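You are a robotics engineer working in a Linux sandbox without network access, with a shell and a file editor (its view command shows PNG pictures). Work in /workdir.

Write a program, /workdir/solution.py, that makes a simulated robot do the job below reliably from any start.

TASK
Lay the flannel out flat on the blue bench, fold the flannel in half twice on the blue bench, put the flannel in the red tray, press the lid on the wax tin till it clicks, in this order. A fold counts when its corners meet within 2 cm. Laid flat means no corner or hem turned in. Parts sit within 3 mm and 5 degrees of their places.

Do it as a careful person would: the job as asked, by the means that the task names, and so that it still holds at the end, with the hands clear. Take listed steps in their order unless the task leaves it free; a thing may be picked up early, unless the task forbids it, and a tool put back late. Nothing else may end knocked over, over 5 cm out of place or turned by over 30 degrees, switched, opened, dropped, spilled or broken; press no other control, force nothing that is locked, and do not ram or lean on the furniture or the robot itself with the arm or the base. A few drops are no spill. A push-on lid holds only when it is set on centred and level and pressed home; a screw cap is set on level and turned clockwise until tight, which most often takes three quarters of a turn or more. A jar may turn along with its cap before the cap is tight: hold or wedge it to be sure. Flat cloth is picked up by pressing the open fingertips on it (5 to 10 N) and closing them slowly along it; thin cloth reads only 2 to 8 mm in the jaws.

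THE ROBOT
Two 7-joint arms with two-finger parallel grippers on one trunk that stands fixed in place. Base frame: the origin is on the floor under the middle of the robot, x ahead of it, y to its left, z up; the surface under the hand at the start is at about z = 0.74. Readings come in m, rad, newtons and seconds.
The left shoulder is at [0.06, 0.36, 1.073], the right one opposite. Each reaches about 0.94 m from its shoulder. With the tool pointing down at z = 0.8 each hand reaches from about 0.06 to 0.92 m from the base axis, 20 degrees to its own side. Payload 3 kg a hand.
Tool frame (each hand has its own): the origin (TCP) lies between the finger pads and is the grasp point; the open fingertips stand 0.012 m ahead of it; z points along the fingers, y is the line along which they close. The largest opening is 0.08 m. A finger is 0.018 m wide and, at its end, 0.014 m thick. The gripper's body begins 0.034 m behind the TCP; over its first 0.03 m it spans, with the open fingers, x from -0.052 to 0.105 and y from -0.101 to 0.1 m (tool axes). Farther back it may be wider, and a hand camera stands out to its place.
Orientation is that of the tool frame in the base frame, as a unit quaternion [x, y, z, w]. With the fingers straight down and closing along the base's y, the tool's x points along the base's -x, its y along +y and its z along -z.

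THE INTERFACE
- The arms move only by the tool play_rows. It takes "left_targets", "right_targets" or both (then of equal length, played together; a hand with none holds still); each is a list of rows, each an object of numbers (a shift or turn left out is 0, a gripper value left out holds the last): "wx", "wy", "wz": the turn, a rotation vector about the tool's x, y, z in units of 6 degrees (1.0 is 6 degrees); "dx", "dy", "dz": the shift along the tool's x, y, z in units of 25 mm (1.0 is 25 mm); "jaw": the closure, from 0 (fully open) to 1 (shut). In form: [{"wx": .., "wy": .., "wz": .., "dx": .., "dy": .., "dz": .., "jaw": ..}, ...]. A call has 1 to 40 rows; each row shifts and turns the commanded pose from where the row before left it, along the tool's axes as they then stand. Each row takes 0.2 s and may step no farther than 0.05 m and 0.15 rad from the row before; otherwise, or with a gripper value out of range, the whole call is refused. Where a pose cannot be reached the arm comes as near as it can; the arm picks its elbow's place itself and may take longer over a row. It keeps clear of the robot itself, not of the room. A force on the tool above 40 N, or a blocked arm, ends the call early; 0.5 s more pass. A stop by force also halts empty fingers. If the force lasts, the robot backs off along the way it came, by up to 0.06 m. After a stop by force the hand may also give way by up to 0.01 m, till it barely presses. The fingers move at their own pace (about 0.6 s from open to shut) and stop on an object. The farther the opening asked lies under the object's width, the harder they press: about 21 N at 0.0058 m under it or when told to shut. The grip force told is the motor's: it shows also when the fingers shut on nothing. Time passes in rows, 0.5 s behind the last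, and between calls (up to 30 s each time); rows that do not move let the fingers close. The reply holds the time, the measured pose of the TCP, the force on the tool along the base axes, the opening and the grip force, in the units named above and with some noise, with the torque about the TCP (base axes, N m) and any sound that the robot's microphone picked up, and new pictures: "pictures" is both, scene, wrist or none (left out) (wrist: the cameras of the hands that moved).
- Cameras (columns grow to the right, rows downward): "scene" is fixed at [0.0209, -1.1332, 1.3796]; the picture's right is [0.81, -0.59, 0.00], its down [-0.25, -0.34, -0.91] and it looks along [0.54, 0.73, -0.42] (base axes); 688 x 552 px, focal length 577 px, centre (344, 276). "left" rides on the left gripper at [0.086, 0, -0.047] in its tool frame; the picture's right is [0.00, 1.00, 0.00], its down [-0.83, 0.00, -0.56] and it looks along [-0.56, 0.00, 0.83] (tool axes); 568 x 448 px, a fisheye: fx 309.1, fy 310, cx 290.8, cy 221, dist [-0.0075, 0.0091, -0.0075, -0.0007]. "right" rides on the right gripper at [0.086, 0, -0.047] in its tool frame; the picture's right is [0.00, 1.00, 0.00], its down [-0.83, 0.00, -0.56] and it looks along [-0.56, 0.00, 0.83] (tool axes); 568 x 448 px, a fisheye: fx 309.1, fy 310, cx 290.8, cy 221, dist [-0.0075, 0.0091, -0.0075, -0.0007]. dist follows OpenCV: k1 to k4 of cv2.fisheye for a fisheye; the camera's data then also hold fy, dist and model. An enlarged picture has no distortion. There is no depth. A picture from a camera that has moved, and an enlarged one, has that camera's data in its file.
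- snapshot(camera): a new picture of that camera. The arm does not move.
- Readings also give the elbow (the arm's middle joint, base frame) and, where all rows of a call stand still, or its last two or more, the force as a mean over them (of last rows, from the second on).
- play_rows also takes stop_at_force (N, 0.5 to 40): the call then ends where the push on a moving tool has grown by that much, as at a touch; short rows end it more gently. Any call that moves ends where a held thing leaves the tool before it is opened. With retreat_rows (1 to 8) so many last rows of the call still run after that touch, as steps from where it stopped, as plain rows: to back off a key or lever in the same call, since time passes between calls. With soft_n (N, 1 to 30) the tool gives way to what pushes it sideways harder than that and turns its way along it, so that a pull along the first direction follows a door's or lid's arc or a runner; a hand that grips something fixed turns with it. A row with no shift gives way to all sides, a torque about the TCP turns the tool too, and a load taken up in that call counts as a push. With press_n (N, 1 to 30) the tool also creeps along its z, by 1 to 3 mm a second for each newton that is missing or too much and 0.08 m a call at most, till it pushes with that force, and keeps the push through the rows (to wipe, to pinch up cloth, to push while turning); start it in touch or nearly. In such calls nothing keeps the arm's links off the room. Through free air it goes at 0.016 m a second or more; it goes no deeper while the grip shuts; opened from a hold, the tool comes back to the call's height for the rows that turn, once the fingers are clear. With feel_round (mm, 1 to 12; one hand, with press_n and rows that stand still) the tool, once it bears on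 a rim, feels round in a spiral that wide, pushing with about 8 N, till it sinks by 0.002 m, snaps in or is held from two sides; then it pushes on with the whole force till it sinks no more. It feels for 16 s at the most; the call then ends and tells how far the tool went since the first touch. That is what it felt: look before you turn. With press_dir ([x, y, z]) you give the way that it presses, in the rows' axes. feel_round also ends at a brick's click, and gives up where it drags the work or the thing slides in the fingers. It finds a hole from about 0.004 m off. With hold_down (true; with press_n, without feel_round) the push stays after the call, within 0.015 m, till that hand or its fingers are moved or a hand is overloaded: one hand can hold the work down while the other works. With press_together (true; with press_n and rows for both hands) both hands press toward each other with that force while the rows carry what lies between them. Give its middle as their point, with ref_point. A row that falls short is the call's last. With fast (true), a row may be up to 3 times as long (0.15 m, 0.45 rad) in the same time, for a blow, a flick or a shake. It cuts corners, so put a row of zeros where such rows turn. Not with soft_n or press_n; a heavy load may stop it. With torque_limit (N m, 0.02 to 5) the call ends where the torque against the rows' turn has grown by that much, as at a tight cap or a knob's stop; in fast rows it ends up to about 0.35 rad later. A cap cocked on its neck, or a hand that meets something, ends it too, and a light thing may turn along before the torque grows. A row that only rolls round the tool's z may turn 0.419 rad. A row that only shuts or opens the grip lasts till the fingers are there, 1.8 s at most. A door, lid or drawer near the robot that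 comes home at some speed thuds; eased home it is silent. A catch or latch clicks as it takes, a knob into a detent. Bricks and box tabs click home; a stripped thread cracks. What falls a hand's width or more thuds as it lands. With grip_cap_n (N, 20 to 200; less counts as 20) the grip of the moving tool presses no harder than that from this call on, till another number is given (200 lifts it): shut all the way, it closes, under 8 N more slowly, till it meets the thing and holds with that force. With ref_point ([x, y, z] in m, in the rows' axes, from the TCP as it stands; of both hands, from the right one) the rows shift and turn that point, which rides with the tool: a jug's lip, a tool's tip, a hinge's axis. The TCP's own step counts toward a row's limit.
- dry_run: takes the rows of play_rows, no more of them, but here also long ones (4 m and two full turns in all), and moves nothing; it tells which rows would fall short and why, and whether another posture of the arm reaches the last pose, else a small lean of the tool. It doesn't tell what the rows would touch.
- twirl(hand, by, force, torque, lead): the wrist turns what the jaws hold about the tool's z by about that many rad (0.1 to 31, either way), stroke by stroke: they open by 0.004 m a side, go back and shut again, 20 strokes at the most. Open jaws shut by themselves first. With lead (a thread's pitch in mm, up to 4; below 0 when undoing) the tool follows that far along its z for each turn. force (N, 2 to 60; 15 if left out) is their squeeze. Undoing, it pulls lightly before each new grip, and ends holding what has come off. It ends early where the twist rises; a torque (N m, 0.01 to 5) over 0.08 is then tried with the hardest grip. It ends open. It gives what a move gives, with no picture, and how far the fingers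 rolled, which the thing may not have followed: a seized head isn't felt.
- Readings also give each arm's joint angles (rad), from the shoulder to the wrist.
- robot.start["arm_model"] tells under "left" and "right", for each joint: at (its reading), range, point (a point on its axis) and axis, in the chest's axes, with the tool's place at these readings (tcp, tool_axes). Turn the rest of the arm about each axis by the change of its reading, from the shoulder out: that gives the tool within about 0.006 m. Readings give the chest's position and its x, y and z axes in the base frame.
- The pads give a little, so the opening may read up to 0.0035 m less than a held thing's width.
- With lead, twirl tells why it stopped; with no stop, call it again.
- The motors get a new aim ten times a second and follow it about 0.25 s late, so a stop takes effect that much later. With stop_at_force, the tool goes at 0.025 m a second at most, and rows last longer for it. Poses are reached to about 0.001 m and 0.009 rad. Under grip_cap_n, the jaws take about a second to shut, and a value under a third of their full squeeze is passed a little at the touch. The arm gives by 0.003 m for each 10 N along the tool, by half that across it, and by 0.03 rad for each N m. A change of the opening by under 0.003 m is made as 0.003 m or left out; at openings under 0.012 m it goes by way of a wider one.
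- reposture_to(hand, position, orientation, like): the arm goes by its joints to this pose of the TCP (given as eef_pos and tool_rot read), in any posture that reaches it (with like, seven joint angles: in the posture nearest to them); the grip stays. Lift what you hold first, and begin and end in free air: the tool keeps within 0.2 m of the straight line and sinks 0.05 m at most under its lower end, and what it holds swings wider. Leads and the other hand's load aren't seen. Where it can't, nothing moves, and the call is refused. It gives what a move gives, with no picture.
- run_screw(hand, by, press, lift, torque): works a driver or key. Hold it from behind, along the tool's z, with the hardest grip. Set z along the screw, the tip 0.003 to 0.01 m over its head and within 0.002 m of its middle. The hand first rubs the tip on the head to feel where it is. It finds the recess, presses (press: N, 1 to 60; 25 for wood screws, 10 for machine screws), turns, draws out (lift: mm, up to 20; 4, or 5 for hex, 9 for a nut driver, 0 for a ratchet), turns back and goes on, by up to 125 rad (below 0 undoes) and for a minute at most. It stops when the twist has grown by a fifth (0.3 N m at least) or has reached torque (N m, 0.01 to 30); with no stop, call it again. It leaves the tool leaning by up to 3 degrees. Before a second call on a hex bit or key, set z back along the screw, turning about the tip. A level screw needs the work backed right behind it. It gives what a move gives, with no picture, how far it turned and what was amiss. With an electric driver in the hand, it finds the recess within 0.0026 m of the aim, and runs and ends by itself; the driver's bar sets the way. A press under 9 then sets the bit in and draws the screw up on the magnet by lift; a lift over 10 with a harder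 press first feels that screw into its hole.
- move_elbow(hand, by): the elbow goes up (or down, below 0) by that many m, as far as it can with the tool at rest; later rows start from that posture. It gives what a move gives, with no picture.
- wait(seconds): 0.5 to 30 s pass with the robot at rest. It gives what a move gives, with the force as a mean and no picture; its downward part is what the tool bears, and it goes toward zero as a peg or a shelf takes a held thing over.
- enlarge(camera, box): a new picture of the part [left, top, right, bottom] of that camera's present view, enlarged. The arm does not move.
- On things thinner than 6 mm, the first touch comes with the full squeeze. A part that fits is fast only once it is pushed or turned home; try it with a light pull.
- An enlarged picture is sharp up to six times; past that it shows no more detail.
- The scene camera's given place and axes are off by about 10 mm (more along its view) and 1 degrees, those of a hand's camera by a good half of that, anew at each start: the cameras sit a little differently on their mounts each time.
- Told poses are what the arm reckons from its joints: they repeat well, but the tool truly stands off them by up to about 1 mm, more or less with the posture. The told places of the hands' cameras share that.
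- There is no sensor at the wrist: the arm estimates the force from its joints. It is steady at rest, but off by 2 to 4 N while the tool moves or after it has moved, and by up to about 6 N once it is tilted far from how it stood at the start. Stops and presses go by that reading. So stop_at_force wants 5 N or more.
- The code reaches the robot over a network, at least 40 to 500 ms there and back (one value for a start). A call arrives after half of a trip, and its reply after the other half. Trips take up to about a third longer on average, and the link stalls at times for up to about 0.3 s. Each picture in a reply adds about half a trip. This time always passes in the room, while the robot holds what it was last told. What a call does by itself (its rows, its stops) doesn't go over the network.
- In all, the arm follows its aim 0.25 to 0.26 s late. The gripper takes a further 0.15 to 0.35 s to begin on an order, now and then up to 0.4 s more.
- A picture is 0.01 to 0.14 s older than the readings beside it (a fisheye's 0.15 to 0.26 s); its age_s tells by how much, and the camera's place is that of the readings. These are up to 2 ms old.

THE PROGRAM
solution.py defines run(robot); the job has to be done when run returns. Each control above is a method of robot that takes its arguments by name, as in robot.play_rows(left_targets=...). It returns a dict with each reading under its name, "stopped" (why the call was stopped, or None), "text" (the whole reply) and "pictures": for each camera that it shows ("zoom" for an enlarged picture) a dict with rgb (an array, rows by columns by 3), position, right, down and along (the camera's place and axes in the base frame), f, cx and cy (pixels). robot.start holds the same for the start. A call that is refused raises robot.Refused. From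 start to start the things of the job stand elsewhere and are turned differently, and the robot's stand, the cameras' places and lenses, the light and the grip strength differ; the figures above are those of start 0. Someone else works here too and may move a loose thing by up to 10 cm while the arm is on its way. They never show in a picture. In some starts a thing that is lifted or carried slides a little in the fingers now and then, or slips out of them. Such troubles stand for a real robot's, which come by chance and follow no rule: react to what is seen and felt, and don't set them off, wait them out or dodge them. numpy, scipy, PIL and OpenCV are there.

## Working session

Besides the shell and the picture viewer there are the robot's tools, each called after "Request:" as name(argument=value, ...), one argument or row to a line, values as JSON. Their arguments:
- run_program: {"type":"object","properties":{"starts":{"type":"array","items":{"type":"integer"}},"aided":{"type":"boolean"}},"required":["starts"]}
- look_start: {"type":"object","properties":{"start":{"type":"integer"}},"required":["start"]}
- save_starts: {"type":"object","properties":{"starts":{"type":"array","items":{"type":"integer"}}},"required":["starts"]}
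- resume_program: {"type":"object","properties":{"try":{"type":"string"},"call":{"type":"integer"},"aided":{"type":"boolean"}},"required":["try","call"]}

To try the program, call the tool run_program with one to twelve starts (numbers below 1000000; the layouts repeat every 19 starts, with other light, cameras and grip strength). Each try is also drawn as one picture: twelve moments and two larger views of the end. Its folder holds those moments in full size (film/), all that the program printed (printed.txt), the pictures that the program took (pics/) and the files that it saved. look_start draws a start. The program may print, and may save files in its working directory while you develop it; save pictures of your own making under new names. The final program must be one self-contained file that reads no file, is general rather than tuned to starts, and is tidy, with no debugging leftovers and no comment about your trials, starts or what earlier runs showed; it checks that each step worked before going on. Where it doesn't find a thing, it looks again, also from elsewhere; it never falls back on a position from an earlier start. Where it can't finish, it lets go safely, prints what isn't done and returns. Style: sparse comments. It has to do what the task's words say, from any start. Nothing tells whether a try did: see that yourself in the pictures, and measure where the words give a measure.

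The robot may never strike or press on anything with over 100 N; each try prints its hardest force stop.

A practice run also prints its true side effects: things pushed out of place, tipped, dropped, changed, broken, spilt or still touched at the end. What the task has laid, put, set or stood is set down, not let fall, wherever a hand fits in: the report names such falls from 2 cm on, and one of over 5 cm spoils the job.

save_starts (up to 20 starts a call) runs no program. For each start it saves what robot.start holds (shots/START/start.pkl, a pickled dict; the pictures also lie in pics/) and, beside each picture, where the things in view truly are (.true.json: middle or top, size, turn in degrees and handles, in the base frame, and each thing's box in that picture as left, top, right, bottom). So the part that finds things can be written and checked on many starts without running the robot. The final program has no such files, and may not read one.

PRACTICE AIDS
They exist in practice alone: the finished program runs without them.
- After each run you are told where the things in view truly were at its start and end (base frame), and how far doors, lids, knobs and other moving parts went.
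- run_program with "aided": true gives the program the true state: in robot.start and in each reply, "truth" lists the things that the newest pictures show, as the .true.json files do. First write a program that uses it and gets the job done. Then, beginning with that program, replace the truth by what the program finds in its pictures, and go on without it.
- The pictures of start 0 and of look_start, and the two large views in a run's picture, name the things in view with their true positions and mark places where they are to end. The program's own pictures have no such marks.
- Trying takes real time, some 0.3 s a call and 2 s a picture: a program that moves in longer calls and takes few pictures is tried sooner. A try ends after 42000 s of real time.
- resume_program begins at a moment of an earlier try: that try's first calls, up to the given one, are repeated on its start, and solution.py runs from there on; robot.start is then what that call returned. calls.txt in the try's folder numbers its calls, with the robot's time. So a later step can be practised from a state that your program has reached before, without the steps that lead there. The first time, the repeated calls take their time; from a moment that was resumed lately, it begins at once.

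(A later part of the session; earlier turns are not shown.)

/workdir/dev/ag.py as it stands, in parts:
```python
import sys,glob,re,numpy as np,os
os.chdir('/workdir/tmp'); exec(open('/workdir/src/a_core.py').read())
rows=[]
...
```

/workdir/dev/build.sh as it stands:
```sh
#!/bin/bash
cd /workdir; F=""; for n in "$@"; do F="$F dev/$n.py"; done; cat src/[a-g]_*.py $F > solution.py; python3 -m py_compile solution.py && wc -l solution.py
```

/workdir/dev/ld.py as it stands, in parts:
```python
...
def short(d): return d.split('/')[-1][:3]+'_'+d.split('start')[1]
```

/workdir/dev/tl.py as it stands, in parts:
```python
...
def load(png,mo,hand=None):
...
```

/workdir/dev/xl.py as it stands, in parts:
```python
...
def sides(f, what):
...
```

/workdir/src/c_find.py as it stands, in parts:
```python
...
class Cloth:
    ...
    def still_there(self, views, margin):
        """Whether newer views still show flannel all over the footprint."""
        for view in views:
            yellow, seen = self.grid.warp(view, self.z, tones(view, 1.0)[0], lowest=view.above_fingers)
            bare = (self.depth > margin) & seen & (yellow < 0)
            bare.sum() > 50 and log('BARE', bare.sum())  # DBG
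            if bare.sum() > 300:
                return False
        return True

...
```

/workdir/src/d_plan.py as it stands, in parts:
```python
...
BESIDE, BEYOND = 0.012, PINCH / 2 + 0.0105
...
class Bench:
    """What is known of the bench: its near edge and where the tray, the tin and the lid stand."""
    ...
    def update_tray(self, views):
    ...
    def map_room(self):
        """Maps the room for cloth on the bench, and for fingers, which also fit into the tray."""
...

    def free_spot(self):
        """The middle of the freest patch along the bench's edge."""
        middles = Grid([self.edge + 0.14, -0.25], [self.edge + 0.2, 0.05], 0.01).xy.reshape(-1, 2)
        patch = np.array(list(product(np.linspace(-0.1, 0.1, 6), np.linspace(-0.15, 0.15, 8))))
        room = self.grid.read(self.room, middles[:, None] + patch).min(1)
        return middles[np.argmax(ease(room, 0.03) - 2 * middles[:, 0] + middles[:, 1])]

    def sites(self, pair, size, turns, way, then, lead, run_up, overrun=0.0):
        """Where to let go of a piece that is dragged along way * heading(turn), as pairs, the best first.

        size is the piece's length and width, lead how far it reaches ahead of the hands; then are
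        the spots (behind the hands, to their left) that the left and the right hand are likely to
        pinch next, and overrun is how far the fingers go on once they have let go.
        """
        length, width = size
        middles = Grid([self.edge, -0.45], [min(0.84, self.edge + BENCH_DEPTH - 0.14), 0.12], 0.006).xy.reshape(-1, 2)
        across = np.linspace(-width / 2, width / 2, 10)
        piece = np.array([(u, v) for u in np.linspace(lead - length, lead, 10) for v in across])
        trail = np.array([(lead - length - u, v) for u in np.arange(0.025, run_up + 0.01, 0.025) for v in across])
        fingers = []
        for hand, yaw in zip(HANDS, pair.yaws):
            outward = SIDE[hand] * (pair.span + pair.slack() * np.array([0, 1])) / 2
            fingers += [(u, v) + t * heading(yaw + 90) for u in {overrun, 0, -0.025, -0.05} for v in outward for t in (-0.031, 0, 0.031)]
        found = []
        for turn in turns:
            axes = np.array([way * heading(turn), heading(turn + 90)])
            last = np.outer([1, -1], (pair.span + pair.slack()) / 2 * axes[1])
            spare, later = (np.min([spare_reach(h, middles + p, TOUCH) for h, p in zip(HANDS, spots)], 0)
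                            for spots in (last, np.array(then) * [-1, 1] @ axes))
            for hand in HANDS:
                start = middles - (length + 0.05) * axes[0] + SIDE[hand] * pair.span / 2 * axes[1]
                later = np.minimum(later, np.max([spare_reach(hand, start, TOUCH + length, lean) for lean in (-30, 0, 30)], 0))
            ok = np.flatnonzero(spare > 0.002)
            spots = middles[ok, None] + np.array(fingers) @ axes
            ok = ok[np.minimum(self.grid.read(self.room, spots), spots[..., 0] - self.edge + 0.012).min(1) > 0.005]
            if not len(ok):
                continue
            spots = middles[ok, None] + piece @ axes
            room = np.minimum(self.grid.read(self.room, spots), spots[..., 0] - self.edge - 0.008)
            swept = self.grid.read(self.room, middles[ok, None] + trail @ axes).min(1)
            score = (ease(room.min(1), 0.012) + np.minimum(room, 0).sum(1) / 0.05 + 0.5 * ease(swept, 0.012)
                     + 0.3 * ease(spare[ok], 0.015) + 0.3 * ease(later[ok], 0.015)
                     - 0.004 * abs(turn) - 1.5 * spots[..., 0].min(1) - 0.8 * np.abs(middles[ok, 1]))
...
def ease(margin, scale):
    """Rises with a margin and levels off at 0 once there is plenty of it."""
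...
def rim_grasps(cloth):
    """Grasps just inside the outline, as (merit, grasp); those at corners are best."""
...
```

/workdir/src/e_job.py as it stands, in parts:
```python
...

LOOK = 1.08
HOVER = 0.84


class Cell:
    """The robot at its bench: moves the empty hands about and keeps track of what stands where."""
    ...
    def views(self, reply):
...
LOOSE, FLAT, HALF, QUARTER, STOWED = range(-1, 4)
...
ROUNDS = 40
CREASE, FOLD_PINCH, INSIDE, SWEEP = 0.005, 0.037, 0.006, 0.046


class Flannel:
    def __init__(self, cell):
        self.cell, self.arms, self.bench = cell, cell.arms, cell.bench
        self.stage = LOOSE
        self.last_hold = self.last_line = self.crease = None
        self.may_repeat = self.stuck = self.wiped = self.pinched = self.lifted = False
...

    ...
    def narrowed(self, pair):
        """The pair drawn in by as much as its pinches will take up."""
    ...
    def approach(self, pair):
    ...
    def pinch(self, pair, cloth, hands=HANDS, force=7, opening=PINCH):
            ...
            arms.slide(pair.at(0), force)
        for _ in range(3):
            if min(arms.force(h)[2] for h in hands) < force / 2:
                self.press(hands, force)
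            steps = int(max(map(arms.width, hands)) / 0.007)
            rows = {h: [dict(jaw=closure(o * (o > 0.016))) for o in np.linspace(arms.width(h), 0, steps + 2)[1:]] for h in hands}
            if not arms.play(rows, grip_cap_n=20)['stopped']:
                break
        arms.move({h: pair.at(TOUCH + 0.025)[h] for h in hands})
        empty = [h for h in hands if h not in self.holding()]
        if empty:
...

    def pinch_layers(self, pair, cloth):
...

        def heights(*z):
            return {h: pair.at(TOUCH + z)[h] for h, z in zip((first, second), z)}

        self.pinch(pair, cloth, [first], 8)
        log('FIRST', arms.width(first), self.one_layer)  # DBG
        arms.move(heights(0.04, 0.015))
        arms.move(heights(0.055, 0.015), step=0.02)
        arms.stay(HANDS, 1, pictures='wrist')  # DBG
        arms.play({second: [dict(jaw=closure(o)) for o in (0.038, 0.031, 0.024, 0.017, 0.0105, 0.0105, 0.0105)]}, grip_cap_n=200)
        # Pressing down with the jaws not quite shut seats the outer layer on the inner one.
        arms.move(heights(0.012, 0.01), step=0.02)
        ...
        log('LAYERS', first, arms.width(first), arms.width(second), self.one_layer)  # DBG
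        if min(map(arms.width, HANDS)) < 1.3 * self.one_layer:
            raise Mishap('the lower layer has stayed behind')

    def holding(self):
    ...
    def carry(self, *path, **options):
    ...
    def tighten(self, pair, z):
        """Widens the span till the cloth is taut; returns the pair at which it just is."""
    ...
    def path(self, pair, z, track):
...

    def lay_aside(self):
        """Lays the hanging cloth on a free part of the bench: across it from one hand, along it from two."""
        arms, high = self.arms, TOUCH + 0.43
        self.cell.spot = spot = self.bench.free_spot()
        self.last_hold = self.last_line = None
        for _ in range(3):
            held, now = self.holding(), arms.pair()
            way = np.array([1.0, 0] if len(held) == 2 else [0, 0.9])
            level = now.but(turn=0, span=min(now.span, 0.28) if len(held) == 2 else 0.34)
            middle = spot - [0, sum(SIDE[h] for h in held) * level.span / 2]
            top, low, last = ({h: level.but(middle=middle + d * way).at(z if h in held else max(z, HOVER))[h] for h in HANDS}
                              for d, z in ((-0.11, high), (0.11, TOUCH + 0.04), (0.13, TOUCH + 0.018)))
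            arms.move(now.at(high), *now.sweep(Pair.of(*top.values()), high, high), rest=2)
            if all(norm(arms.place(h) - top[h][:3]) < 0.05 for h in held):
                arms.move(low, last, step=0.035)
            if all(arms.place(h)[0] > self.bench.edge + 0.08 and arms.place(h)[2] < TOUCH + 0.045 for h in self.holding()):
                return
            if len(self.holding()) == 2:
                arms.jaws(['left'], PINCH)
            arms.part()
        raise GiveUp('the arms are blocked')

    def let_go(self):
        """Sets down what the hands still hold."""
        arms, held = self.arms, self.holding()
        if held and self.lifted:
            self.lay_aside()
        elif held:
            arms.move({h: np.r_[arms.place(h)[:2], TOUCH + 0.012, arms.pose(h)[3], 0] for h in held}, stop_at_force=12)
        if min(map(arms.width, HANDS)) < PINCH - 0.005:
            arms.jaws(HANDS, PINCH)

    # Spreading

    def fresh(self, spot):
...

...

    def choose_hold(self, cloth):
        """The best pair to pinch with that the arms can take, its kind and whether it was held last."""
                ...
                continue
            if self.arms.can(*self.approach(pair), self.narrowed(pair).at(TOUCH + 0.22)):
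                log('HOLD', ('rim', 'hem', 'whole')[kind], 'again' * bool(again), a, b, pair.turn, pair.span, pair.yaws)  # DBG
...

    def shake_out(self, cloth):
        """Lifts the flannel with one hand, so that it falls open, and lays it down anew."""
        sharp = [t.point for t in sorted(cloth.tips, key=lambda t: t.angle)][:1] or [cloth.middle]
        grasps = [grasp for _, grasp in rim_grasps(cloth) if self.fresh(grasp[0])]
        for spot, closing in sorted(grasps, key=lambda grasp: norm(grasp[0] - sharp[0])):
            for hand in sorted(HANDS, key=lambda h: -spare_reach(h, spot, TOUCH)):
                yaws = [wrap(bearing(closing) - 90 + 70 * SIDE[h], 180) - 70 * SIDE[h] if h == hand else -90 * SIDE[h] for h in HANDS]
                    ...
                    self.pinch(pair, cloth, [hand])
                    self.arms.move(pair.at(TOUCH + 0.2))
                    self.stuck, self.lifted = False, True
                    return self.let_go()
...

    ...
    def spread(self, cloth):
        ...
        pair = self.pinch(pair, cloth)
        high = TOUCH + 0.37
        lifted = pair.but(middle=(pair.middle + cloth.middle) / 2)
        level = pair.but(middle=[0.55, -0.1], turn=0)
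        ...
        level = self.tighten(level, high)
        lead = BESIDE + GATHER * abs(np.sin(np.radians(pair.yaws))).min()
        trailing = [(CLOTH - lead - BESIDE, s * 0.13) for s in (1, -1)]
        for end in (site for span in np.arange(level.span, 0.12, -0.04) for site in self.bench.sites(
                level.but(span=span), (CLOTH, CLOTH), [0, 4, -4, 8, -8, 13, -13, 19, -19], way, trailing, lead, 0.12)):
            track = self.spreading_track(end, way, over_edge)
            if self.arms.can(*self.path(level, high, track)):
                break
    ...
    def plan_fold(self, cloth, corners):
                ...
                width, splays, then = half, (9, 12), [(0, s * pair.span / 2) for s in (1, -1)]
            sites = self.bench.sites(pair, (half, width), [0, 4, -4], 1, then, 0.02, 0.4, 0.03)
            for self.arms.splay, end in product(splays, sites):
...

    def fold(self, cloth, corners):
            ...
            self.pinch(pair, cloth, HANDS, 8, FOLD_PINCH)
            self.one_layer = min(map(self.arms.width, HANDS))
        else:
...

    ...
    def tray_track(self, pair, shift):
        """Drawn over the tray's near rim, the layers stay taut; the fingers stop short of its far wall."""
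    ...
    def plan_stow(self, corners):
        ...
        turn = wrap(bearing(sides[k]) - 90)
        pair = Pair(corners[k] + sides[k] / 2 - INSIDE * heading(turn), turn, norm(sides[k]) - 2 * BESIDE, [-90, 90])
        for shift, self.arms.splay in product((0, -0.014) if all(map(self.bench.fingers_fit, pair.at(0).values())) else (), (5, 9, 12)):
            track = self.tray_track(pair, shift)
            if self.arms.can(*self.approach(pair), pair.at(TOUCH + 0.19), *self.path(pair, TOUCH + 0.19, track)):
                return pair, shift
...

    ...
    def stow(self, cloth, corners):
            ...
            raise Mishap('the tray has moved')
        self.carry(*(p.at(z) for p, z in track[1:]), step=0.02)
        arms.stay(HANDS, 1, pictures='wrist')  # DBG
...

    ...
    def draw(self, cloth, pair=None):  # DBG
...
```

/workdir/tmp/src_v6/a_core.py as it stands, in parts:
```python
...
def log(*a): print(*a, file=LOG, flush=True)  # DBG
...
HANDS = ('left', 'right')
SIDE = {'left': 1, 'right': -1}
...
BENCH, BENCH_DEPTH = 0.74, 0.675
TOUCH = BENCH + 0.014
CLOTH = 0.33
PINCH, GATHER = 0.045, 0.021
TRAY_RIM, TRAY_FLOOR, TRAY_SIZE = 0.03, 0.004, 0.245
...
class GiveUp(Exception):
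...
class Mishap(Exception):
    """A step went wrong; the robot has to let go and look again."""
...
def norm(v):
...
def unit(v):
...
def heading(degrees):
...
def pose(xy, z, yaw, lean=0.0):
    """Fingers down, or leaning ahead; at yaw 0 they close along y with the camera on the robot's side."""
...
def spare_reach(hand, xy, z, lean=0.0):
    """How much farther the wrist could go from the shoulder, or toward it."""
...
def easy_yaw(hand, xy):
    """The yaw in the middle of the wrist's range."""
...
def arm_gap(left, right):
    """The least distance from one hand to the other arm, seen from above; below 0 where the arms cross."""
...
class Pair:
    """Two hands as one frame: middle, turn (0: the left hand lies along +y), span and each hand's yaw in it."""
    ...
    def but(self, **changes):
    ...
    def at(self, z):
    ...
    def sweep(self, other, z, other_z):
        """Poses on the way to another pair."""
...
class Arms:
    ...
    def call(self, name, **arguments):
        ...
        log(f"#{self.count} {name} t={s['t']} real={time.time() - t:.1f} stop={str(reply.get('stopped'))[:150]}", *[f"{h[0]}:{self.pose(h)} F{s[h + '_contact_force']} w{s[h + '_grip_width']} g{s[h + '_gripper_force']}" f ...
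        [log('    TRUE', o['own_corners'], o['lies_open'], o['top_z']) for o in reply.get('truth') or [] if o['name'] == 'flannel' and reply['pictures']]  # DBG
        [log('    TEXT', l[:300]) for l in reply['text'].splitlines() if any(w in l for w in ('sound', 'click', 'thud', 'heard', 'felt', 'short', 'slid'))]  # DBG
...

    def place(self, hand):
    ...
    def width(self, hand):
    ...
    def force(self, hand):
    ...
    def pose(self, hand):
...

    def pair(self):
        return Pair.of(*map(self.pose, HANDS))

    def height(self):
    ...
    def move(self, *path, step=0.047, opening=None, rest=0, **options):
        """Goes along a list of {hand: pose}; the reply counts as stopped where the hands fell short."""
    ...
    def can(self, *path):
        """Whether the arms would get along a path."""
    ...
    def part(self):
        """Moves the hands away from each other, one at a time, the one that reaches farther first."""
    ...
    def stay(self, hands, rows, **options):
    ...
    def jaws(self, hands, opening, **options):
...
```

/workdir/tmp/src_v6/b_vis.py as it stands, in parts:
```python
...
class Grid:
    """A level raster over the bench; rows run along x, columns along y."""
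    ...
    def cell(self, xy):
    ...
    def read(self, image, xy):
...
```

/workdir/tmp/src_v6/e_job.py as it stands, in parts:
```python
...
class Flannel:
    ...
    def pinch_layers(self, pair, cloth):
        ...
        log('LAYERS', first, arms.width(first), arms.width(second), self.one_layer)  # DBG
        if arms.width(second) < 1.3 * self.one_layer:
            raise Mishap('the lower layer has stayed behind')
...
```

```bash
cd /workdir; cp -r src tmp/src_v7; cat > /tmp/p.py <<'EOF'
import re
def sub(f,a,b,n=1):
    s=open(f).read(); assert s.count(a)>=1,(f,a); assert n!=1 or s.count(a)==1,(f,a,s.count(a)); open(f,'w').write(s.replace(a,b))
def between(f,a,b,new):
    s=open(f).read(); i=s.index(a); j=s.index(b,i); open(f,'w').write(s[:i]+new+s[j:])
A,C,D,E='src/a_core.py','src/c_find.py','src/d_plan.py','src/e_job.py'
EOF
cat > /tmp/q.py <<'EOF'
exec(open('/tmp/p.py').read())
sub(C,"if bare.sum() > 300:","if bare.sum() > 800:")
between(D,"    def free_spot(self):","    def sites(",'''    def free_line(self, hand):
        """The start and the end of a long free strip for one hand to draw the flannel along and two to take it up from."""
        middles = Grid([self.edge + 0.08, -0.3], [self.edge + 0.36, 0.1], 0.02).xy.reshape(-1, 1, 1, 1, 2)
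        along = np.outer([0.26, 0.32, 0.38, 0.44], np.linspace(-0.5, 0.5, 9))[..., None]
        spots = (middles + along * heading(np.arange(0, 360, 10))[:, None, None]).reshape(-1, 9, 2)
        start, end, near, far = (spots[:, k] for k in (0, -1, 1, -2))
        room = np.minimum(self.grid.read(self.room, spots), spots[..., 0] - self.edge).min(1)
        later = np.max([np.min([spare_reach('left', a, TOUCH), spare_reach('right', b, TOUCH), arm_gap(a, b) - 0.13], 0)
                        for a, b in ((near, far), (far, near))], 0)
        above = np.max([spare_reach(hand, start, HANG, lean) for lean in (-30, 0, 30)], 0)
        spare = np.min([spare_reach(hand, end, TOUCH), above, later, self.edge + BENCH_DEPTH - 0.13 - spots[..., 0].max(1)], 0)
        best = np.argmax(8 * norm(end - start) + ease(room - 0.04, 0.025) + ease(spare, 0.015))
        return start[best], end[best]

''')
sub(D,"lead, run_up, overrun=0.0):","lead, run_up, low):")
sub(D,"pinch next, and overrun is how far the fingers go on once they have let go.","pinch next, and low is the stretch about the end of their way along which the fingers are low.")
sub(D,"for u in {overrun, 0, -0.025, -0.05} for v","for u in np.linspace(*low, 6) for v")
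sub(D,"spots[..., 0] - self.edge + 0.012).min(1) > 0.005]","spots[..., 0] - self.edge + 0.02).min(1) > 0.013]")
sub(A,"TOUCH = BENCH + 0.014\n","TOUCH = BENCH + 0.014\nHOVER, LOOK, HANG = 0.84, 1.08, 1.2\n")
sub(E,"LOOK = 1.08\nHOVER = 0.84\n\n\n","")
sub(E,"way, trailing, lead, 0.12)):","way, trailing, lead, 0.12, (-0.05, 0))):")
sub(E,"then, 0.02, 0.4, 0.03)","then, 0.02, 0.4, (-0.15, 0.03))")
sub(E,"if min(map(arms.width, HANDS)) < 1.3 * self.one_layer:","if arms.width(second) < 1.3 * self.one_layer:")
sub(E,"self.one_layer = min(map(self.arms.width, HANDS))","self.one_layer = max(map(self.arms.width, HANDS))")
between(E,"    def lay_aside(self):","    # Spreading",'''    def lay_aside(self):
        """Lets the flannel hang from one hand and draws it out to a strip on a free part of the bench."""
        arms = self.arms
        hand = max(self.holding(), key=lambda h: arms.place(h)[0])
        free = HANDS[hand == 'left']
        start, end = self.bench.free_line(hand)
        log('STRIP', hand, start, end)  # DBG
        self.cell.spot, self.last_hold, self.last_line = (start + end) / 2, None, None
        yaw, aside = easy_yaw(hand, self.cell.spot), np.array([0.36, 0.52 * SIDE[free]])
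        arms.jaws([free], PINCH)
        for _ in range(3):
            arms.move({free: arms.above(free, HOVER + 0.05)}, {free: pose(aside, LOOK, easy_yaw(free, aside))})
            arms.move({hand: arms.above(hand, HANG - 0.1)}, {hand: pose(start, HANG, yaw)}, rest=2)
            if norm(arms.place(hand)[:2] - start) < 0.06:
                arms.move({hand: pose(end + 0.02 * unit(start - end), TOUCH + 0.04, yaw)}, {hand: pose(end, TOUCH + 0.015, yaw)}, step=0.035)
            if not self.holding() or arms.place(hand)[2] < TOUCH + 0.045:
                return
            arms.part()
        if arms.place(hand)[0] < self.bench.edge + 0.08:
            raise GiveUp('the arms are blocked')

    def let_go(self):
        """Sets down what the hands still hold."""
        arms = self.arms
        if self.holding() and self.lifted:
            self.lay_aside()
        high = [h for h in self.holding() if arms.place(h)[2] > TOUCH + 0.02]
        if high:
            arms.move({h: np.r_[arms.place(h)[:2], TOUCH + 0.012, arms.pose(h)[3], 0] for h in high}, stop_at_force=12)
        if min(map(arms.width, HANDS)) < PINCH - 0.005:
            arms.jaws(HANDS, PINCH)

''')
sub(A,"    def pair(self):",'''    def above(self, hand, z):
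        """The hand's pose, raised to z if it is lower."""
        p = self.pose(hand)
        return np.r_[p[:2], max(p[2], z), p[3:]]

    def pair(self):''')
between(E,'        sharp = [t.point','            for hand in sorted(HANDS, key=lambda h: -spare_reach(h, spot','''        grasps = [grasp for _, grasp in sorted(rim_grasps(cloth), key=lambda found: -found[0]) if self.fresh(grasp[0])]
        for spot, closing in grasps:
''')
sub(E,"                    self.arms.move(pair.at(TOUCH + 0.2))\n","")
sub(E,"if self.arms.can(*self.approach(pair), self.narrowed(pair).at(TOUCH + 0.22)):","if self.arms.can(*self.approach(pair), *self.lifting(self.narrowed(pair))):")
sub(E,"    def choose_hold(self, cloth):",'''    def lifting(self, pair):
        return [pair.at(TOUCH + 0.06), pair.at(TOUCH + 0.12)] + pair.sweep(pair.but(**LEVEL), TOUCH + 0.12, SPREAD_HEIGHT)

    def choose_hold(self, cloth):''')
between(E,"        high = TOUCH + 0.37\n        lifted","        lead = BESIDE +",'''        self.carry(*self.lifting(pair))
        level = self.tighten(pair.but(**LEVEL), SPREAD_HEIGHT)
''')
sub(E,"self.path(level, high, track)","self.path(level, SPREAD_HEIGHT, track)")
sub(E,"CREASE, FOLD_PINCH, INSIDE, SWEEP = 0.005, 0.037, 0.006, 0.046\n","""# Where the hands pull the hanging flannel taut.
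LEVEL, SPREAD_HEIGHT = dict(middle=[0.55, -0.1], turn=0), TOUCH + 0.37
# The jaws' openings for taking up a middle line and a crease.
FOLD_PINCH, SWEEP = 0.037, 0.046
# How far the fingers keep from a crease and from a stack of hems.
CREASE, STACK = 0.0055, 0.02
""")
sub(E,"self.last_hold = self.last_line = self.crease = None","self.last_hold = self.last_line = self.crease = self.hem_hand = None")
sub(E,"        def heights(*z):\n            return {h: pair.at(TOUCH + z)[h] for h, z in zip((first, second), z)}\n\n","        def heights(*z):\n            return {h: pair.at(TOUCH + z)[h] for h, z in zip((first, second), z)}\n\n        self.hem_hand = second\n")
sub(E,"        pair = Pair(corners[k] + sides[k] / 2 - INSIDE * heading(turn), turn, norm(sides[k]) - 2 * BESIDE, [-90, 90])\n",
"""        middle = corners[k] + sides[k] / 2 - CREASE * heading(turn) - SIDE[self.hem_hand] * (STACK - 0.009) / 2 * unit(sides[k])
        pair = Pair(middle, turn, norm(sides[k]) - STACK - 0.009, [-90, 90])
""")
between(E,"        track = self.tray_track(pair, shift)\n        reply = self.carry(","        self.carry(*(p.at(z) for p, z in track[1:]), step=0.02)",'''        for _ in range(3):
            tray, track = bench.tray, self.tray_track(pair, shift)
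            reply = self.carry(*self.path(arms.pair(), arms.height(), track[:1]), rest=3, pictures='wrist')
            bench.update_tray(self.cell.views(reply))
            if bench.tray is None or norm(bench.tray[0] - tray[0]) < 0.015:
                break
        if bench.tray is None:
            raise Mishap('the tray has moved')
''')
sub(E,"        for _ in range(3):\n            if min(arms.force(h)[2] for h in hands) < force / 2:","        arms.stay(HANDS, 1, pictures='wrist')  # DBG\n        for _ in range(3):\n            if min(arms.force(h)[2] for h in hands) < force / 2:")
sub(E,"        arms.move({h: pair.at(TOUCH + 0.025)[h] for h in hands})\n","        min(map(arms.width, hands)) < 0.002 and arms.stay(HANDS, 1, pictures='wrist')  # DBG\n        arms.move({h: pair.at(TOUCH + 0.025)[h] for h in hands})\n")
sub(A,"""        [log('    TRUE',""","""        max(s[h + '_contact_force'][2] for h in HANDS) > 3.5 and min(self.place(h)[2] for h in HANDS) < 0.775 and log('    TORQUE', *[s[h + '_ft_torque'] for h in HANDS])  # DBG
        [log('    TRUE',""")
EOF
python3 /tmp/q.py && cat > dev/m1.py <<'EOF'
_step = Flannel.step
def _limited(self, cloth, corners):
    if self.arms.state['t'] > (580 if self.stage == LOOSE else 680):
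        self.draw(cloth)
        raise GiveUp('out of practice time')
    _step(self, cloth, corners)
Flannel.step = _limited
EOF
dev/build.sh m1; cat dev/fakebot.py | head -80; grep -n "tray\[1\]\|tray\[0\]" src/e_job.py
```

```text
1724 solution.py
"""Kinematic stand-in with drawn pictures, to catch slips in the code before a real try."""
import os,sys,json,glob,pickle,traceback
os.makedirs('/workdir/tmp/fake',exist_ok=True); os.chdir('/workdir/tmp/fake')
exec(compile(open('/workdir/solution.py').read(),'/workdir/solution.py','exec'))
L=pickle.load(open('../layouts.pkl','rb'))
class Fake:
    class Refused(Exception): pass
    def __init__(s,n):
        s.start=pickle.load(open(f'/workdir/shots/{n}/start.pkl','rb')); T=L[n]
        s.cam={h:s.start['pictures'][h] for h in HANDS}
        s.p={h:np.array(s.start[h+'_eef_pos']) for h in HANDS}; s.r={h:Rotation.from_quat(s.start[h+'_tool_rot']) for h in HANDS}
        s.w=dict.fromkeys(HANDS,0.08); s.t=0; s.edge=T['blue bench']['top'][0]-.3375
        s.tray=np.array(T['red tray']['centre'][:2]); s.tin=np.array(T['wax tin']['centre'][:2]); s.lid=np.array(T['wax tin lid']['centre'][:2]); s.lidz=.752
        s.poly=np.array(T['flannel']['corners'])[:,:2]; c=s.poly.mean(0); s.poly=c+(s.poly-c)*1.15
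        s.tex=cv2.GaussianBlur(np.random.rand(1200,1200).astype(np.float32),(0,0),2)*2+0.0
        s.worst=dict(reach=1,gap=1,arm=1,yaw=0,room=1); s.held=None
        s.start['pictures']={h:s.draw(h) for h in HANDS}
    def draw(s,h):
        R=s.r[h]; pic=dict(s.cam[h]); pic.update(position=s.p[h]+R.apply([.086,0,-.047]),right=R.apply([0,1,0]),down=R.apply(unit([-.83,0,-.56])),along=R.apply(unit([-.56,0,.83])))
        v=View(pic,h); px=np.stack(np.meshgrid(np.arange(568),np.arange(448)),-1); d=v.rays(px)
        hit=lambda z:(v.place+d*((z-v.place[2])/np.minimum(d[...,2],-1e-3))[...,None])[...,:2]
        q=hit(.74); m=((q+[0,1.2])/.002).astype(np.float32)
        im=np.array([80,105,140.])*(cv2.remap(s.tex,m[...,0],m[...,1],1,borderMode=cv2.BORDER_REFLECT)[...,None]*.5+.5)
        im[q[...,0]<s.edge-.008]=(40,50,45)
        im[abs(hit(.77)-s.tray).max(-1)<.1225]=(190,60,55)
        im[norm(hit(.767)-s.tin)<.025]=(200,150,50)
        r=norm(hit(s.lidz)-s.lid); im[r<.028]=(30,50,100); im[abs(r-.019)<.0012]=(200,200,200)
        q=hit(.743); P=s.poly if cross(s.poly,np.roll(s.poly,-1,0)).sum()>0 else s.poly[::-1]
        a=np.clip(np.min([cross(unit(b-a),q-a) for a,b in zip(P,np.roll(P,-1,0))],0)/.0012+.5,0,1)[...,None]
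        im=im*(1-a)+a*np.array([200,170,50])
        pic['rgb']=im.clip(0,255).astype(np.uint8); return pic
    def dry_run(s,**k):
        assert all(len(r)<=40 for r in k.values()); return dict(text='every row is in reach')
    def reposture_to(s,**k): raise s.Refused()
    def wait(s,seconds): return s.play_rows(right_targets=[{}])
    def play_rows(s,left_targets=None,right_targets=None,pictures=None,**o):
        rows={h:r for h,r in zip(HANDS,(left_targets,right_targets)) if r}
        n={len(r) for r in rows.values()}; assert len(n)==1 and 1<=max(n)<=40,n
        stopped=None; sound=''
        for k in range(max(n)):
            for h,r in rows.items():
                g=lambda a:r[k].get(a,0); d=np.array([g('dx'),g('dy'),g('dz')])*.025; w=np.radians([g('wx'),g('wy'),g('wz')])*6
                assert norm(d)<=.05 and norm(w)<=(.419 if norm(w[:2])+norm(d)<1e-9 else .15),(d,w)
                s.p[h]=s.p[h]+s.r[h].apply(d); s.r[h]=s.r[h]*Rotation.from_rotvec(w)
                atlid=norm(s.p[h][:2]-s.lid)<.01
                if 'press_n' in o:
                    s.p[h][2]=.754 if not atlid else .774 if s.held else .780
                    if atlid and o['press_n']>20: sound='heard: snap'
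                if 'jaw' in r[k]:
                    s.w[h]=.08*(1-r[k]['jaw'])
                    if s.w[h]<.001 and s.p[h][2]<.768: s.w[h]=.055 if atlid else .003; s.held=h if atlid else None
                    elif s.held==h: s.held=None
                if s.held==h: s.lid=s.p[h][:2].copy(); s.lidz=s.p[h][2]-.003
            ax={h:s.r[h].as_matrix() for h in HANDS}
            P={h:np.r_[s.p[h],wrap(bearing(ax[h][:,1])-90-easy_yaw(h,s.p[h][:2]))+easy_yaw(h,s.p[h][:2])] for h in HANDS}
            now=dict(reach=min(spare_reach(h,s.p[h][:2],s.p[h][2],np.degrees(np.arctan2(ax[h][0,2],-ax[h][2,2]))) for h in HANDS),gap=body_gap(P['left'],P['right']),arm=arm_gap(s.p['left'][:2],s.p['right'][:2]),yaw=-max(abs(P[h][3]-easy_yaw(h,P[h][:2])) for h in HANDS))
            for a,v in now.items():
                if v<s.worst[a]: s.worst[a]=round(float(v),3); s.worst[a+'@']=round(s.t)
            s.t+=.2
            if o.get('stop_at_force')==6 and len(rows)==2 and norm(s.p['left']-s.p['right'])>s.taut: stopped='force'; break
        s.t+=.8
        out=dict(t=round(s.t,1),stopped=stopped,text=sound,pictures={h:s.draw(h) for h in rows} if pictures else {})
        for h in HANDS: out.update({h+'_eef_pos':list(s.p[h]),h+'_tool_rot':list(s.r[h].as_quat()),h+'_grip_width':s.w[h],h+'_contact_force':[0,0,7*('press_n' in o)],h+'_gripper_force':30,h+'_joint angles':[0]*7,h+'_elbow':[0,0,0],h+'_ft_torque':[0,0,0]})
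        return out
real_lay=Flannel.lay
def lay(self,track,step):
    pair=track[-1][0]; way=np.sign((pair.middle-track[0][0].middle)@heading(pair.turn))
    real_lay(self,track,step); f=self.arms.robot; f.n+=self.stage==LOOSE
    if self.stage==LOOSE and f.n>1: pair=pair.but(middle=pair.middle+way*heading(pair.turn)*.05)
    box=lambda a,l,w:[(a,-w/2),(a,w/2),(a-l,w/2),(a-l,-w/2)]
    P={LOOSE:[(.02,-.22),(.02,.22),(-.22,0)] if f.n==1 else [(.012,-.165),(.012,.1),(-.1,.165),(-.318,.165),(-.318,-.165)] if f.n==2 else box(.012,.33,.33),FLAT:box(.012,.165,.33),HALF:box(.012,.165,.165),QUARTER:box(.063,.165,.165)}[self.stage]
    f.poly=pair.middle+np.array(P)@np.array([way*heading(pair.turn),heading(pair.turn+90)]); f.taut=.24
Flannel.lay=lay
real_stow=Flannel.stow
def stow(self,*a):
    real_stow(self,*a); f=self.arms.robot; f.poly=f.tray+np.array([(.082,-.082),(.082,.082),(-.082,.082),(-.082,-.082)])
Flannel.stow=stow
real_layers=Flannel.pinch_layers
def layers(self,*a):
    self.one_layer=.002; real_layers(self,*a)
506:            if bench.tray is None or norm(bench.tray[0] - tray[0]) < 0.015:
512:        self.leave_crease(heading(tray[1]), True)
513:        self.cell.spot = tray[0]
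```

```bash
cd /workdir; sed -i 's/else (), (5, 9, 12)):/else (), (6, 9, 12, 15)):/' src/e_job.py; dev/build.sh m1; python3 dev/fakebot.py 18 14 0 2>&1 | tail -12; cat > dev/fl.py <<'EOF'
from ld import *
import time
for d in sorted(glob.glob('/workdir/runs/035*')+glob.glob('/workdir/runs/045*')):
    m,_,edge,tray,tin,lid=pickle.load(open(d+'/cal.pkl','rb'))
    if edge<0.24: continue
    b=Bench(edge); b.tray,b.tin,b.lid=tray,tin,lid; b.map_room(); t=time.time()
    out=[]
    for h in HANDS:
        s,e=b.free_line(h); sp=s+np.linspace(0,1,9)[:,None]*(e-s)
        out.append('%s %s->%s L%.2f room %.3f x %.3f'%(h[0],s.round(2),e.round(2),norm(s-e),b.grid.read(b.room,sp).min(),sp[:,0].min()-edge))
    print(short(d),'%.2f'%edge,*out,'%.1f'%(time.time()-t))
EOF
cd dev; python3 fl.py
```

```text
1724 solution.py
The flannel lies folded in the tray and the lid has clicked home.
18 t 269 cpu 16 reach=0.014 gap=0.021 arm=0.09 yaw=-105.084 room=1 reach@=127 -1 -1 -1 0 1 2 3 E {}
The flannel lies folded in the tray and the lid has clicked home.
14 t 265 cpu 14 reach=0.008 gap=0.026 arm=0.086 yaw=-92.843 room=1 reach@=57 -1 -1 -1 0 1 2 3 E {}
The flannel lies folded in the tray and the lid has clicked home.
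0 t 265 cpu 16 reach=0.004 gap=0.026 arm=0.098 yaw=-90.517 room=1 reach@=127 -1 -1 -1 0 1 2 3 E {}
035_38 0.26 l [ 0.46 -0.19]->[0.74 0.15] L0.44 room 0.135 x 0.199 r [0.39 0.04]->[ 0.73 -0.24] L0.44 room 0.111 x 0.131 0.1
035_40 0.31 l [0.78 0.1 ]->[ 0.44 -0.18] L0.44 room 0.105 x 0.131 r [ 0.76 -0.41]->[ 0.54 -0.03] L0.44 room 0.138 x 0.230 0.1
035_41 0.41 l [0.81 0.09]->[ 0.53 -0.25] L0.44 room 0.053 x 0.119 r [ 0.86 -0.34]->[ 0.52 -0.06] L0.44 room 0.116 x 0.111 0.1
035_42 0.26 l [0.75 0.07]->[ 0.37 -0.15] L0.44 room 0.124 x 0.109 r [ 0.53 -0.05]->[ 0.68 -0.47] L0.44 room 0.156 x 0.265 0.1
035_43 0.31 l [0.77 0.11]->[ 0.49 -0.23] L0.44 room 0.114 x 0.179 r [ 0.57 -0.48]->[ 0.57 -0.04] L0.44 room 0.142 x 0.260 0.1
035_44 0.36 l [0.81 0.12]->[ 0.47 -0.16] L0.44 room 0.076 x 0.111 r [ 0.79 -0.43]->[ 0.57 -0.05] L0.44 room 0.159 x 0.210 0.1
035_45 0.31 l [0.77 0.09]->[ 0.49 -0.25] L0.44 room 0.128 x 0.179 r [ 0.78 -0.3 ]->[ 0.44 -0.02] L0.44 room 0.128 x 0.131 0.1
035_47 0.36 l [0.79 0.08]->[ 0.45 -0.2 ] L0.44 room 0.094 x 0.091 r [ 0.8  -0.41]->[ 0.52 -0.07] L0.44 room 0.164 x 0.159 0.1
035_52 0.41 l [0.81 0.09]->[ 0.52 -0.25] L0.44 room 0.053 x 0.119 r [ 0.82 -0.43]->[ 0.6  -0.05] L0.44 room 0.098 x 0.190 0.1
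035_55 0.26 l [ 0.41 -0.14]->[0.75 0.14] L0.44 room 0.126 x 0.151 r [0.42 0.01]->[ 0.7  -0.33] L0.44 room 0.148 x 0.159 0.1
035_56 0.26 l [0.75 0.15]->[ 0.37 -0.07] L0.44 room 0.100 x 0.109 r [ 0.56 -0.02]->[ 0.64 -0.46] L0.44 room 0.185 x 0.302 0.1
045_58 0.36 l [0.79 0.08]->[ 0.45 -0.2 ] L0.44 room 0.094 x 0.091 r [ 0.8  -0.39]->[ 0.52 -0.05] L0.44 room 0.149 x 0.159 0.1
045_60 0.41 l [0.81 0.09]->[ 0.52 -0.25] L0.44 room 0.052 x 0.119 r [ 0.85 -0.34]->[ 0.52 -0.06] L0.44 room 0.115 x 0.111 0.1
045_61 0.26 l [0.75 0.07]->[ 0.37 -0.15] L0.44 room 0.123 x 0.109 r [ 0.52 -0.05]->[ 0.68 -0.47] L0.44 room 0.154 x 0.265 0.1
045_63 0.36 l [0.8  0.12]->[ 0.47 -0.16] L0.44 room 0.078 x 0.111 r [ 0.79 -0.43]->[ 0.57 -0.05] L0.44 room 0.160 x 0.210 0.1
045_66 0.36 l [0.79 0.08]->[ 0.45 -0.2 ] L0.44 room 0.096 x 0.091 r [ 0.8  -0.41]->[ 0.52 -0.07] L0.44 room 0.162 x 0.159 0.1
045_69 0.36 l [0.76 0.07]->[ 0.48 -0.27] L0.44 room 0.095 x 0.119 r [ 0.6  -0.52]->[ 0.52 -0.08] L0.44 room 0.121 x 0.162 0.1
045_74 0.26 l [ 0.41 -0.14]->[0.75 0.14] L0.44 room 0.126 x 0.151 r [ 0.72 -0.33]->[0.44 0.01] L0.44 room 0.149 x 0.179 0.1
045_75 0.26 l [ 0.49 -0.17]->[0.71 0.21] L0.44 room 0.093 x 0.230 r [ 0.56 -0.04]->[ 0.64 -0.48] L0.44 room 0.185 x 0.302 0.1
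```

```bash
cd /workdir; cat > /tmp/q.py <<'EOF'
exec(open('/tmp/p.py').read())
sub(D,"        best = np.argmax(8 * norm(end - start) + ease(room - 0.04, 0.025) + ease(spare, 0.015))\n",
"""        astray = norm(spots[:, 4] - [self.edge + 0.2, -0.1])
        best = np.argmax(8 * norm(end - start) + ease(room - 0.04, 0.025) + ease(spare, 0.02) - 3 * astray)
""")
EOF
python3 /tmp/q.py; cd dev; python3 fl.py | cut -c1-150; cd ..; dev/build.sh m1
cat > dev/fk2.py <<'EOF'
_sp = Flannel.spread
def _once(self, cloth):
    self.stuck = not hasattr(self, 'did'); self.did = 1
    _sp(self, cloth)
Flannel.spread = _once
EOF
dev/build.sh m1 fk2; python3 dev/fakebot.py 3 6 2>&1 | tail -4; grep -A8 STRIP tmp/fake/log.txt | tail -9 | cut -c1-200; dev/build.sh m1
```

```text
035_38 0.26 l [ 0.37 -0.18]->[0.71 0.1 ] L0.44 room 0.120 x 0.111 r [ 0.5  -0.38]->[0.42 0.06] L0.44 room 0.100 x 0.162 0.1
035_40 0.31 l [0.76 0.1 ]->[ 0.42 -0.18] L0.44 room 0.093 x 0.111 r [0.41 0.01]->[ 0.69 -0.33] L0.44 room 0.100 x 0.099 0.1
035_41 0.41 l [0.8  0.04]->[ 0.46 -0.24] L0.44 room 0.060 x 0.051 r [ 0.84 -0.32]->[ 0.5  -0.04] L0.44 room 0.096 x 0.091 0.1
035_42 0.26 l [0.75 0.05]->[ 0.37 -0.17] L0.44 room 0.109 x 0.109 r [0.36 0.01]->[ 0.64 -0.33] L0.44 room 0.100 x 0.099 0.1
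035_43 0.31 l [0.76 0.08]->[ 0.42 -0.2 ] L0.44 room 0.110 x 0.111 r [0.39 0.03]->[ 0.67 -0.31] L0.44 room 0.080 x 0.079 0.1
035_44 0.36 l [0.77 0.1 ]->[ 0.43 -0.18] L0.44 room 0.066 x 0.071 r [0.46 0.01]->[ 0.74 -0.33] L0.44 room 0.103 x 0.099 0.1
035_45 0.31 l [0.71 0.05]->[ 0.43 -0.29] L0.44 room 0.107 x 0.119 r [0.42 0.  ]->[ 0.76 -0.28] L0.44 room 0.108 x 0.111 0.1
035_47 0.36 l [0.79 0.08]->[ 0.45 -0.2 ] L0.44 room 0.094 x 0.091 r [0.46 0.01]->[ 0.74 -0.33] L0.44 room 0.100 x 0.099 0.1
035_52 0.41 l [0.79 0.04]->[ 0.46 -0.24] L0.44 room 0.060 x 0.051 r [ 0.83 -0.32]->[ 0.5  -0.04] L0.44 room 0.096 x 0.091 0.1
035_55 0.26 l [ 0.37 -0.16]->[0.71 0.12] L0.44 room 0.113 x 0.111 r [ 0.64 -0.29]->[0.36 0.05] L0.44 room 0.109 x 0.099 0.1
035_56 0.26 l [0.73 0.13]->[ 0.35 -0.09] L0.44 room 0.089 x 0.089 r [0.35 0.07]->[ 0.57 -0.31] L0.44 room 0.090 x 0.090 0.1
045_58 0.36 l [0.74 0.07]->[ 0.46 -0.27] L0.44 room 0.078 x 0.099 r [0.46 0.01]->[ 0.74 -0.33] L0.44 room 0.100 x 0.099 0.1
045_60 0.41 l [0.79 0.04]->[ 0.46 -0.24] L0.44 room 0.063 x 0.051 r [ 0.83 -0.32]->[ 0.5  -0.04] L0.44 room 0.100 x 0.091 0.1
045_61 0.26 l [0.75 0.05]->[ 0.37 -0.17] L0.44 room 0.108 x 0.109 r [0.36 0.01]->[ 0.64 -0.33] L0.44 room 0.102 x 0.099 0.1
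045_63 0.36 l [0.76 0.1 ]->[ 0.43 -0.18] L0.44 room 0.067 x 0.071 r [0.45 0.01]->[ 0.74 -0.33] L0.44 room 0.104 x 0.099 0.1
045_66 0.36 l [0.79 0.08]->[ 0.45 -0.2 ] L0.44 room 0.096 x 0.091 r [0.46 0.01]->[ 0.74 -0.33] L0.44 room 0.104 x 0.099 0.1
045_69 0.36 l [0.74 0.07]->[ 0.46 -0.27] L0.44 room 0.077 x 0.099 r [ 0.61 -0.41]->[0.46 0.01] L0.44 room 0.100 x 0.105 0.1
045_74 0.26 l [ 0.37 -0.16]->[0.71 0.12] L0.44 room 0.114 x 0.111 r [ 0.64 -0.29]->[0.36 0.05] L0.44 room 0.109 x 0.099 0.1
045_75 0.26 l [0.73 0.13]->[ 0.35 -0.09] L0.44 room 0.090 x 0.089 r [0.35 0.07]->[ 0.57 -0.31] L0.44 room 0.090 x 0.090 0.1
1725 solution.py
1730 solution.py
The flannel lies folded in the tray and the lid has clicked home.
3 t 296 cpu 16 reach=0.002 gap=0.026 arm=0.087 yaw=-94.429 room=1 reach@=90 -1 -1 -1 -1 0 1 2 3 E {}
The flannel lies folded in the tray and the lid has clicked home.
6 t 299 cpu 16 reach=0.005 gap=0.026 arm=0.085 yaw=-93.372 room=1 reach@=90 -1 -1 -1 -1 0 1 2 3 E {}
1725 solution.py
```

```bash
cd /workdir; sed -n 80,120p dev/fakebot.py; dev/build.sh m1 fk2; python3 dev/fakebot.py 3 2>&1 | tail -2; grep -c . tmp/fake/log.txt; grep -n "HOLD\|STRIP\|MISHAP" tmp/fake/log.txt | tail | cut -c1-150; dev/build.sh m1
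```

```text
    self.one_layer=.002; real_layers(self,*a)
Flannel.pinch_layers=layers
for n in map(int,sys.argv[1:]):
    f=Fake(n); f.n=0; f.taut=.41; t=time.process_time(); LOG=open(f'log{n}.txt','w')
    try: run(f)
    except Exception: print(traceback.format_exc()[-420:]); sys.exit()
    print(n,'t',round(f.t),'cpu',round(time.process_time()-t),*[f'{k}={v}' for k,v in f.worst.items() if '@' not in k or k=='reach@'],*[l.split()[1] if l[0]=='S' else l.strip()[7:30] for l in open(f'log{n}.txt') if l.startswith(('STAGE','MISHAP','LID DONE'))],flush=True)
1730 solution.py
The flannel lies folded in the tray and the lid has clicked home.
3 t 298 cpu 15 reach=0.002 gap=0.026 arm=0.087 yaw=-92.406 room=1 reach@=92 -1 -1 -1 -1 0 1 2 3 E {}
0
1725 solution.py
```

```bash
cd /workdir; grep -A7 STRIP tmp/fake/log3.txt | cut -c1-170
```

```text
STRIP right [ 0.8385 -0.3214] [ 0.5015 -0.0386]
#12 play_rows t=20.8 real=0.0 stop=None l:[  0.6343   0.0848   0.84   -90.       0.    ] F[0, 0, 0] w0.045 g30 r:[  0.6343  -0.1952   0.779  150.      -0.    ] F[0, 0, 0]
#13 play_rows t=24.4 real=0.0 stop=None l:[  0.36     0.52     1.08   -16.9275   0.    ] F[0, 0, 0] w0.045 g30 r:[  0.6343  -0.1952   0.779  150.      -0.    ] F[0, 0, 0]
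#14 play_rows t=29.2 real=0.0 stop=None l:[  0.36     0.52     1.08   -16.9275   0.    ] F[0, 0, 0] w0.045 g30 r:[ 0.8385 -0.3214  1.2    61.4404 18.    ] F[0, 0, 0] w0.0
#15 play_rows t=33.6 real=0.0 stop=None l:[  0.36     0.52     1.08   -16.9275   0.    ] F[0, 0, 0] w0.045 g30 r:[ 0.5015 -0.0386  0.769  61.4404  0.    ] F[0, 0, 0] w0.0
#16 play_rows t=34.6 real=0.0 stop=None l:[  0.36     0.52     1.08   -16.9275   0.    ] F[0, 0, 0] w0.045 g30 r:[ 0.5015 -0.0386  0.769  61.4404  0.    ] F[0, 0, 0] w0.0
#17 play_rows t=39.4 real=0.2 stop=None l:[  0.62  -0.03   1.08 -90.     0.  ] F[0, 0, 0] w0.045 g30 r:[ 0.62 -0.33  1.08 90.    0.  ] F[0, 0, 0] w0.045 g30 [0 0 0 0 0 0 
TRAY 0.18 [0.6  0.18] 0
```

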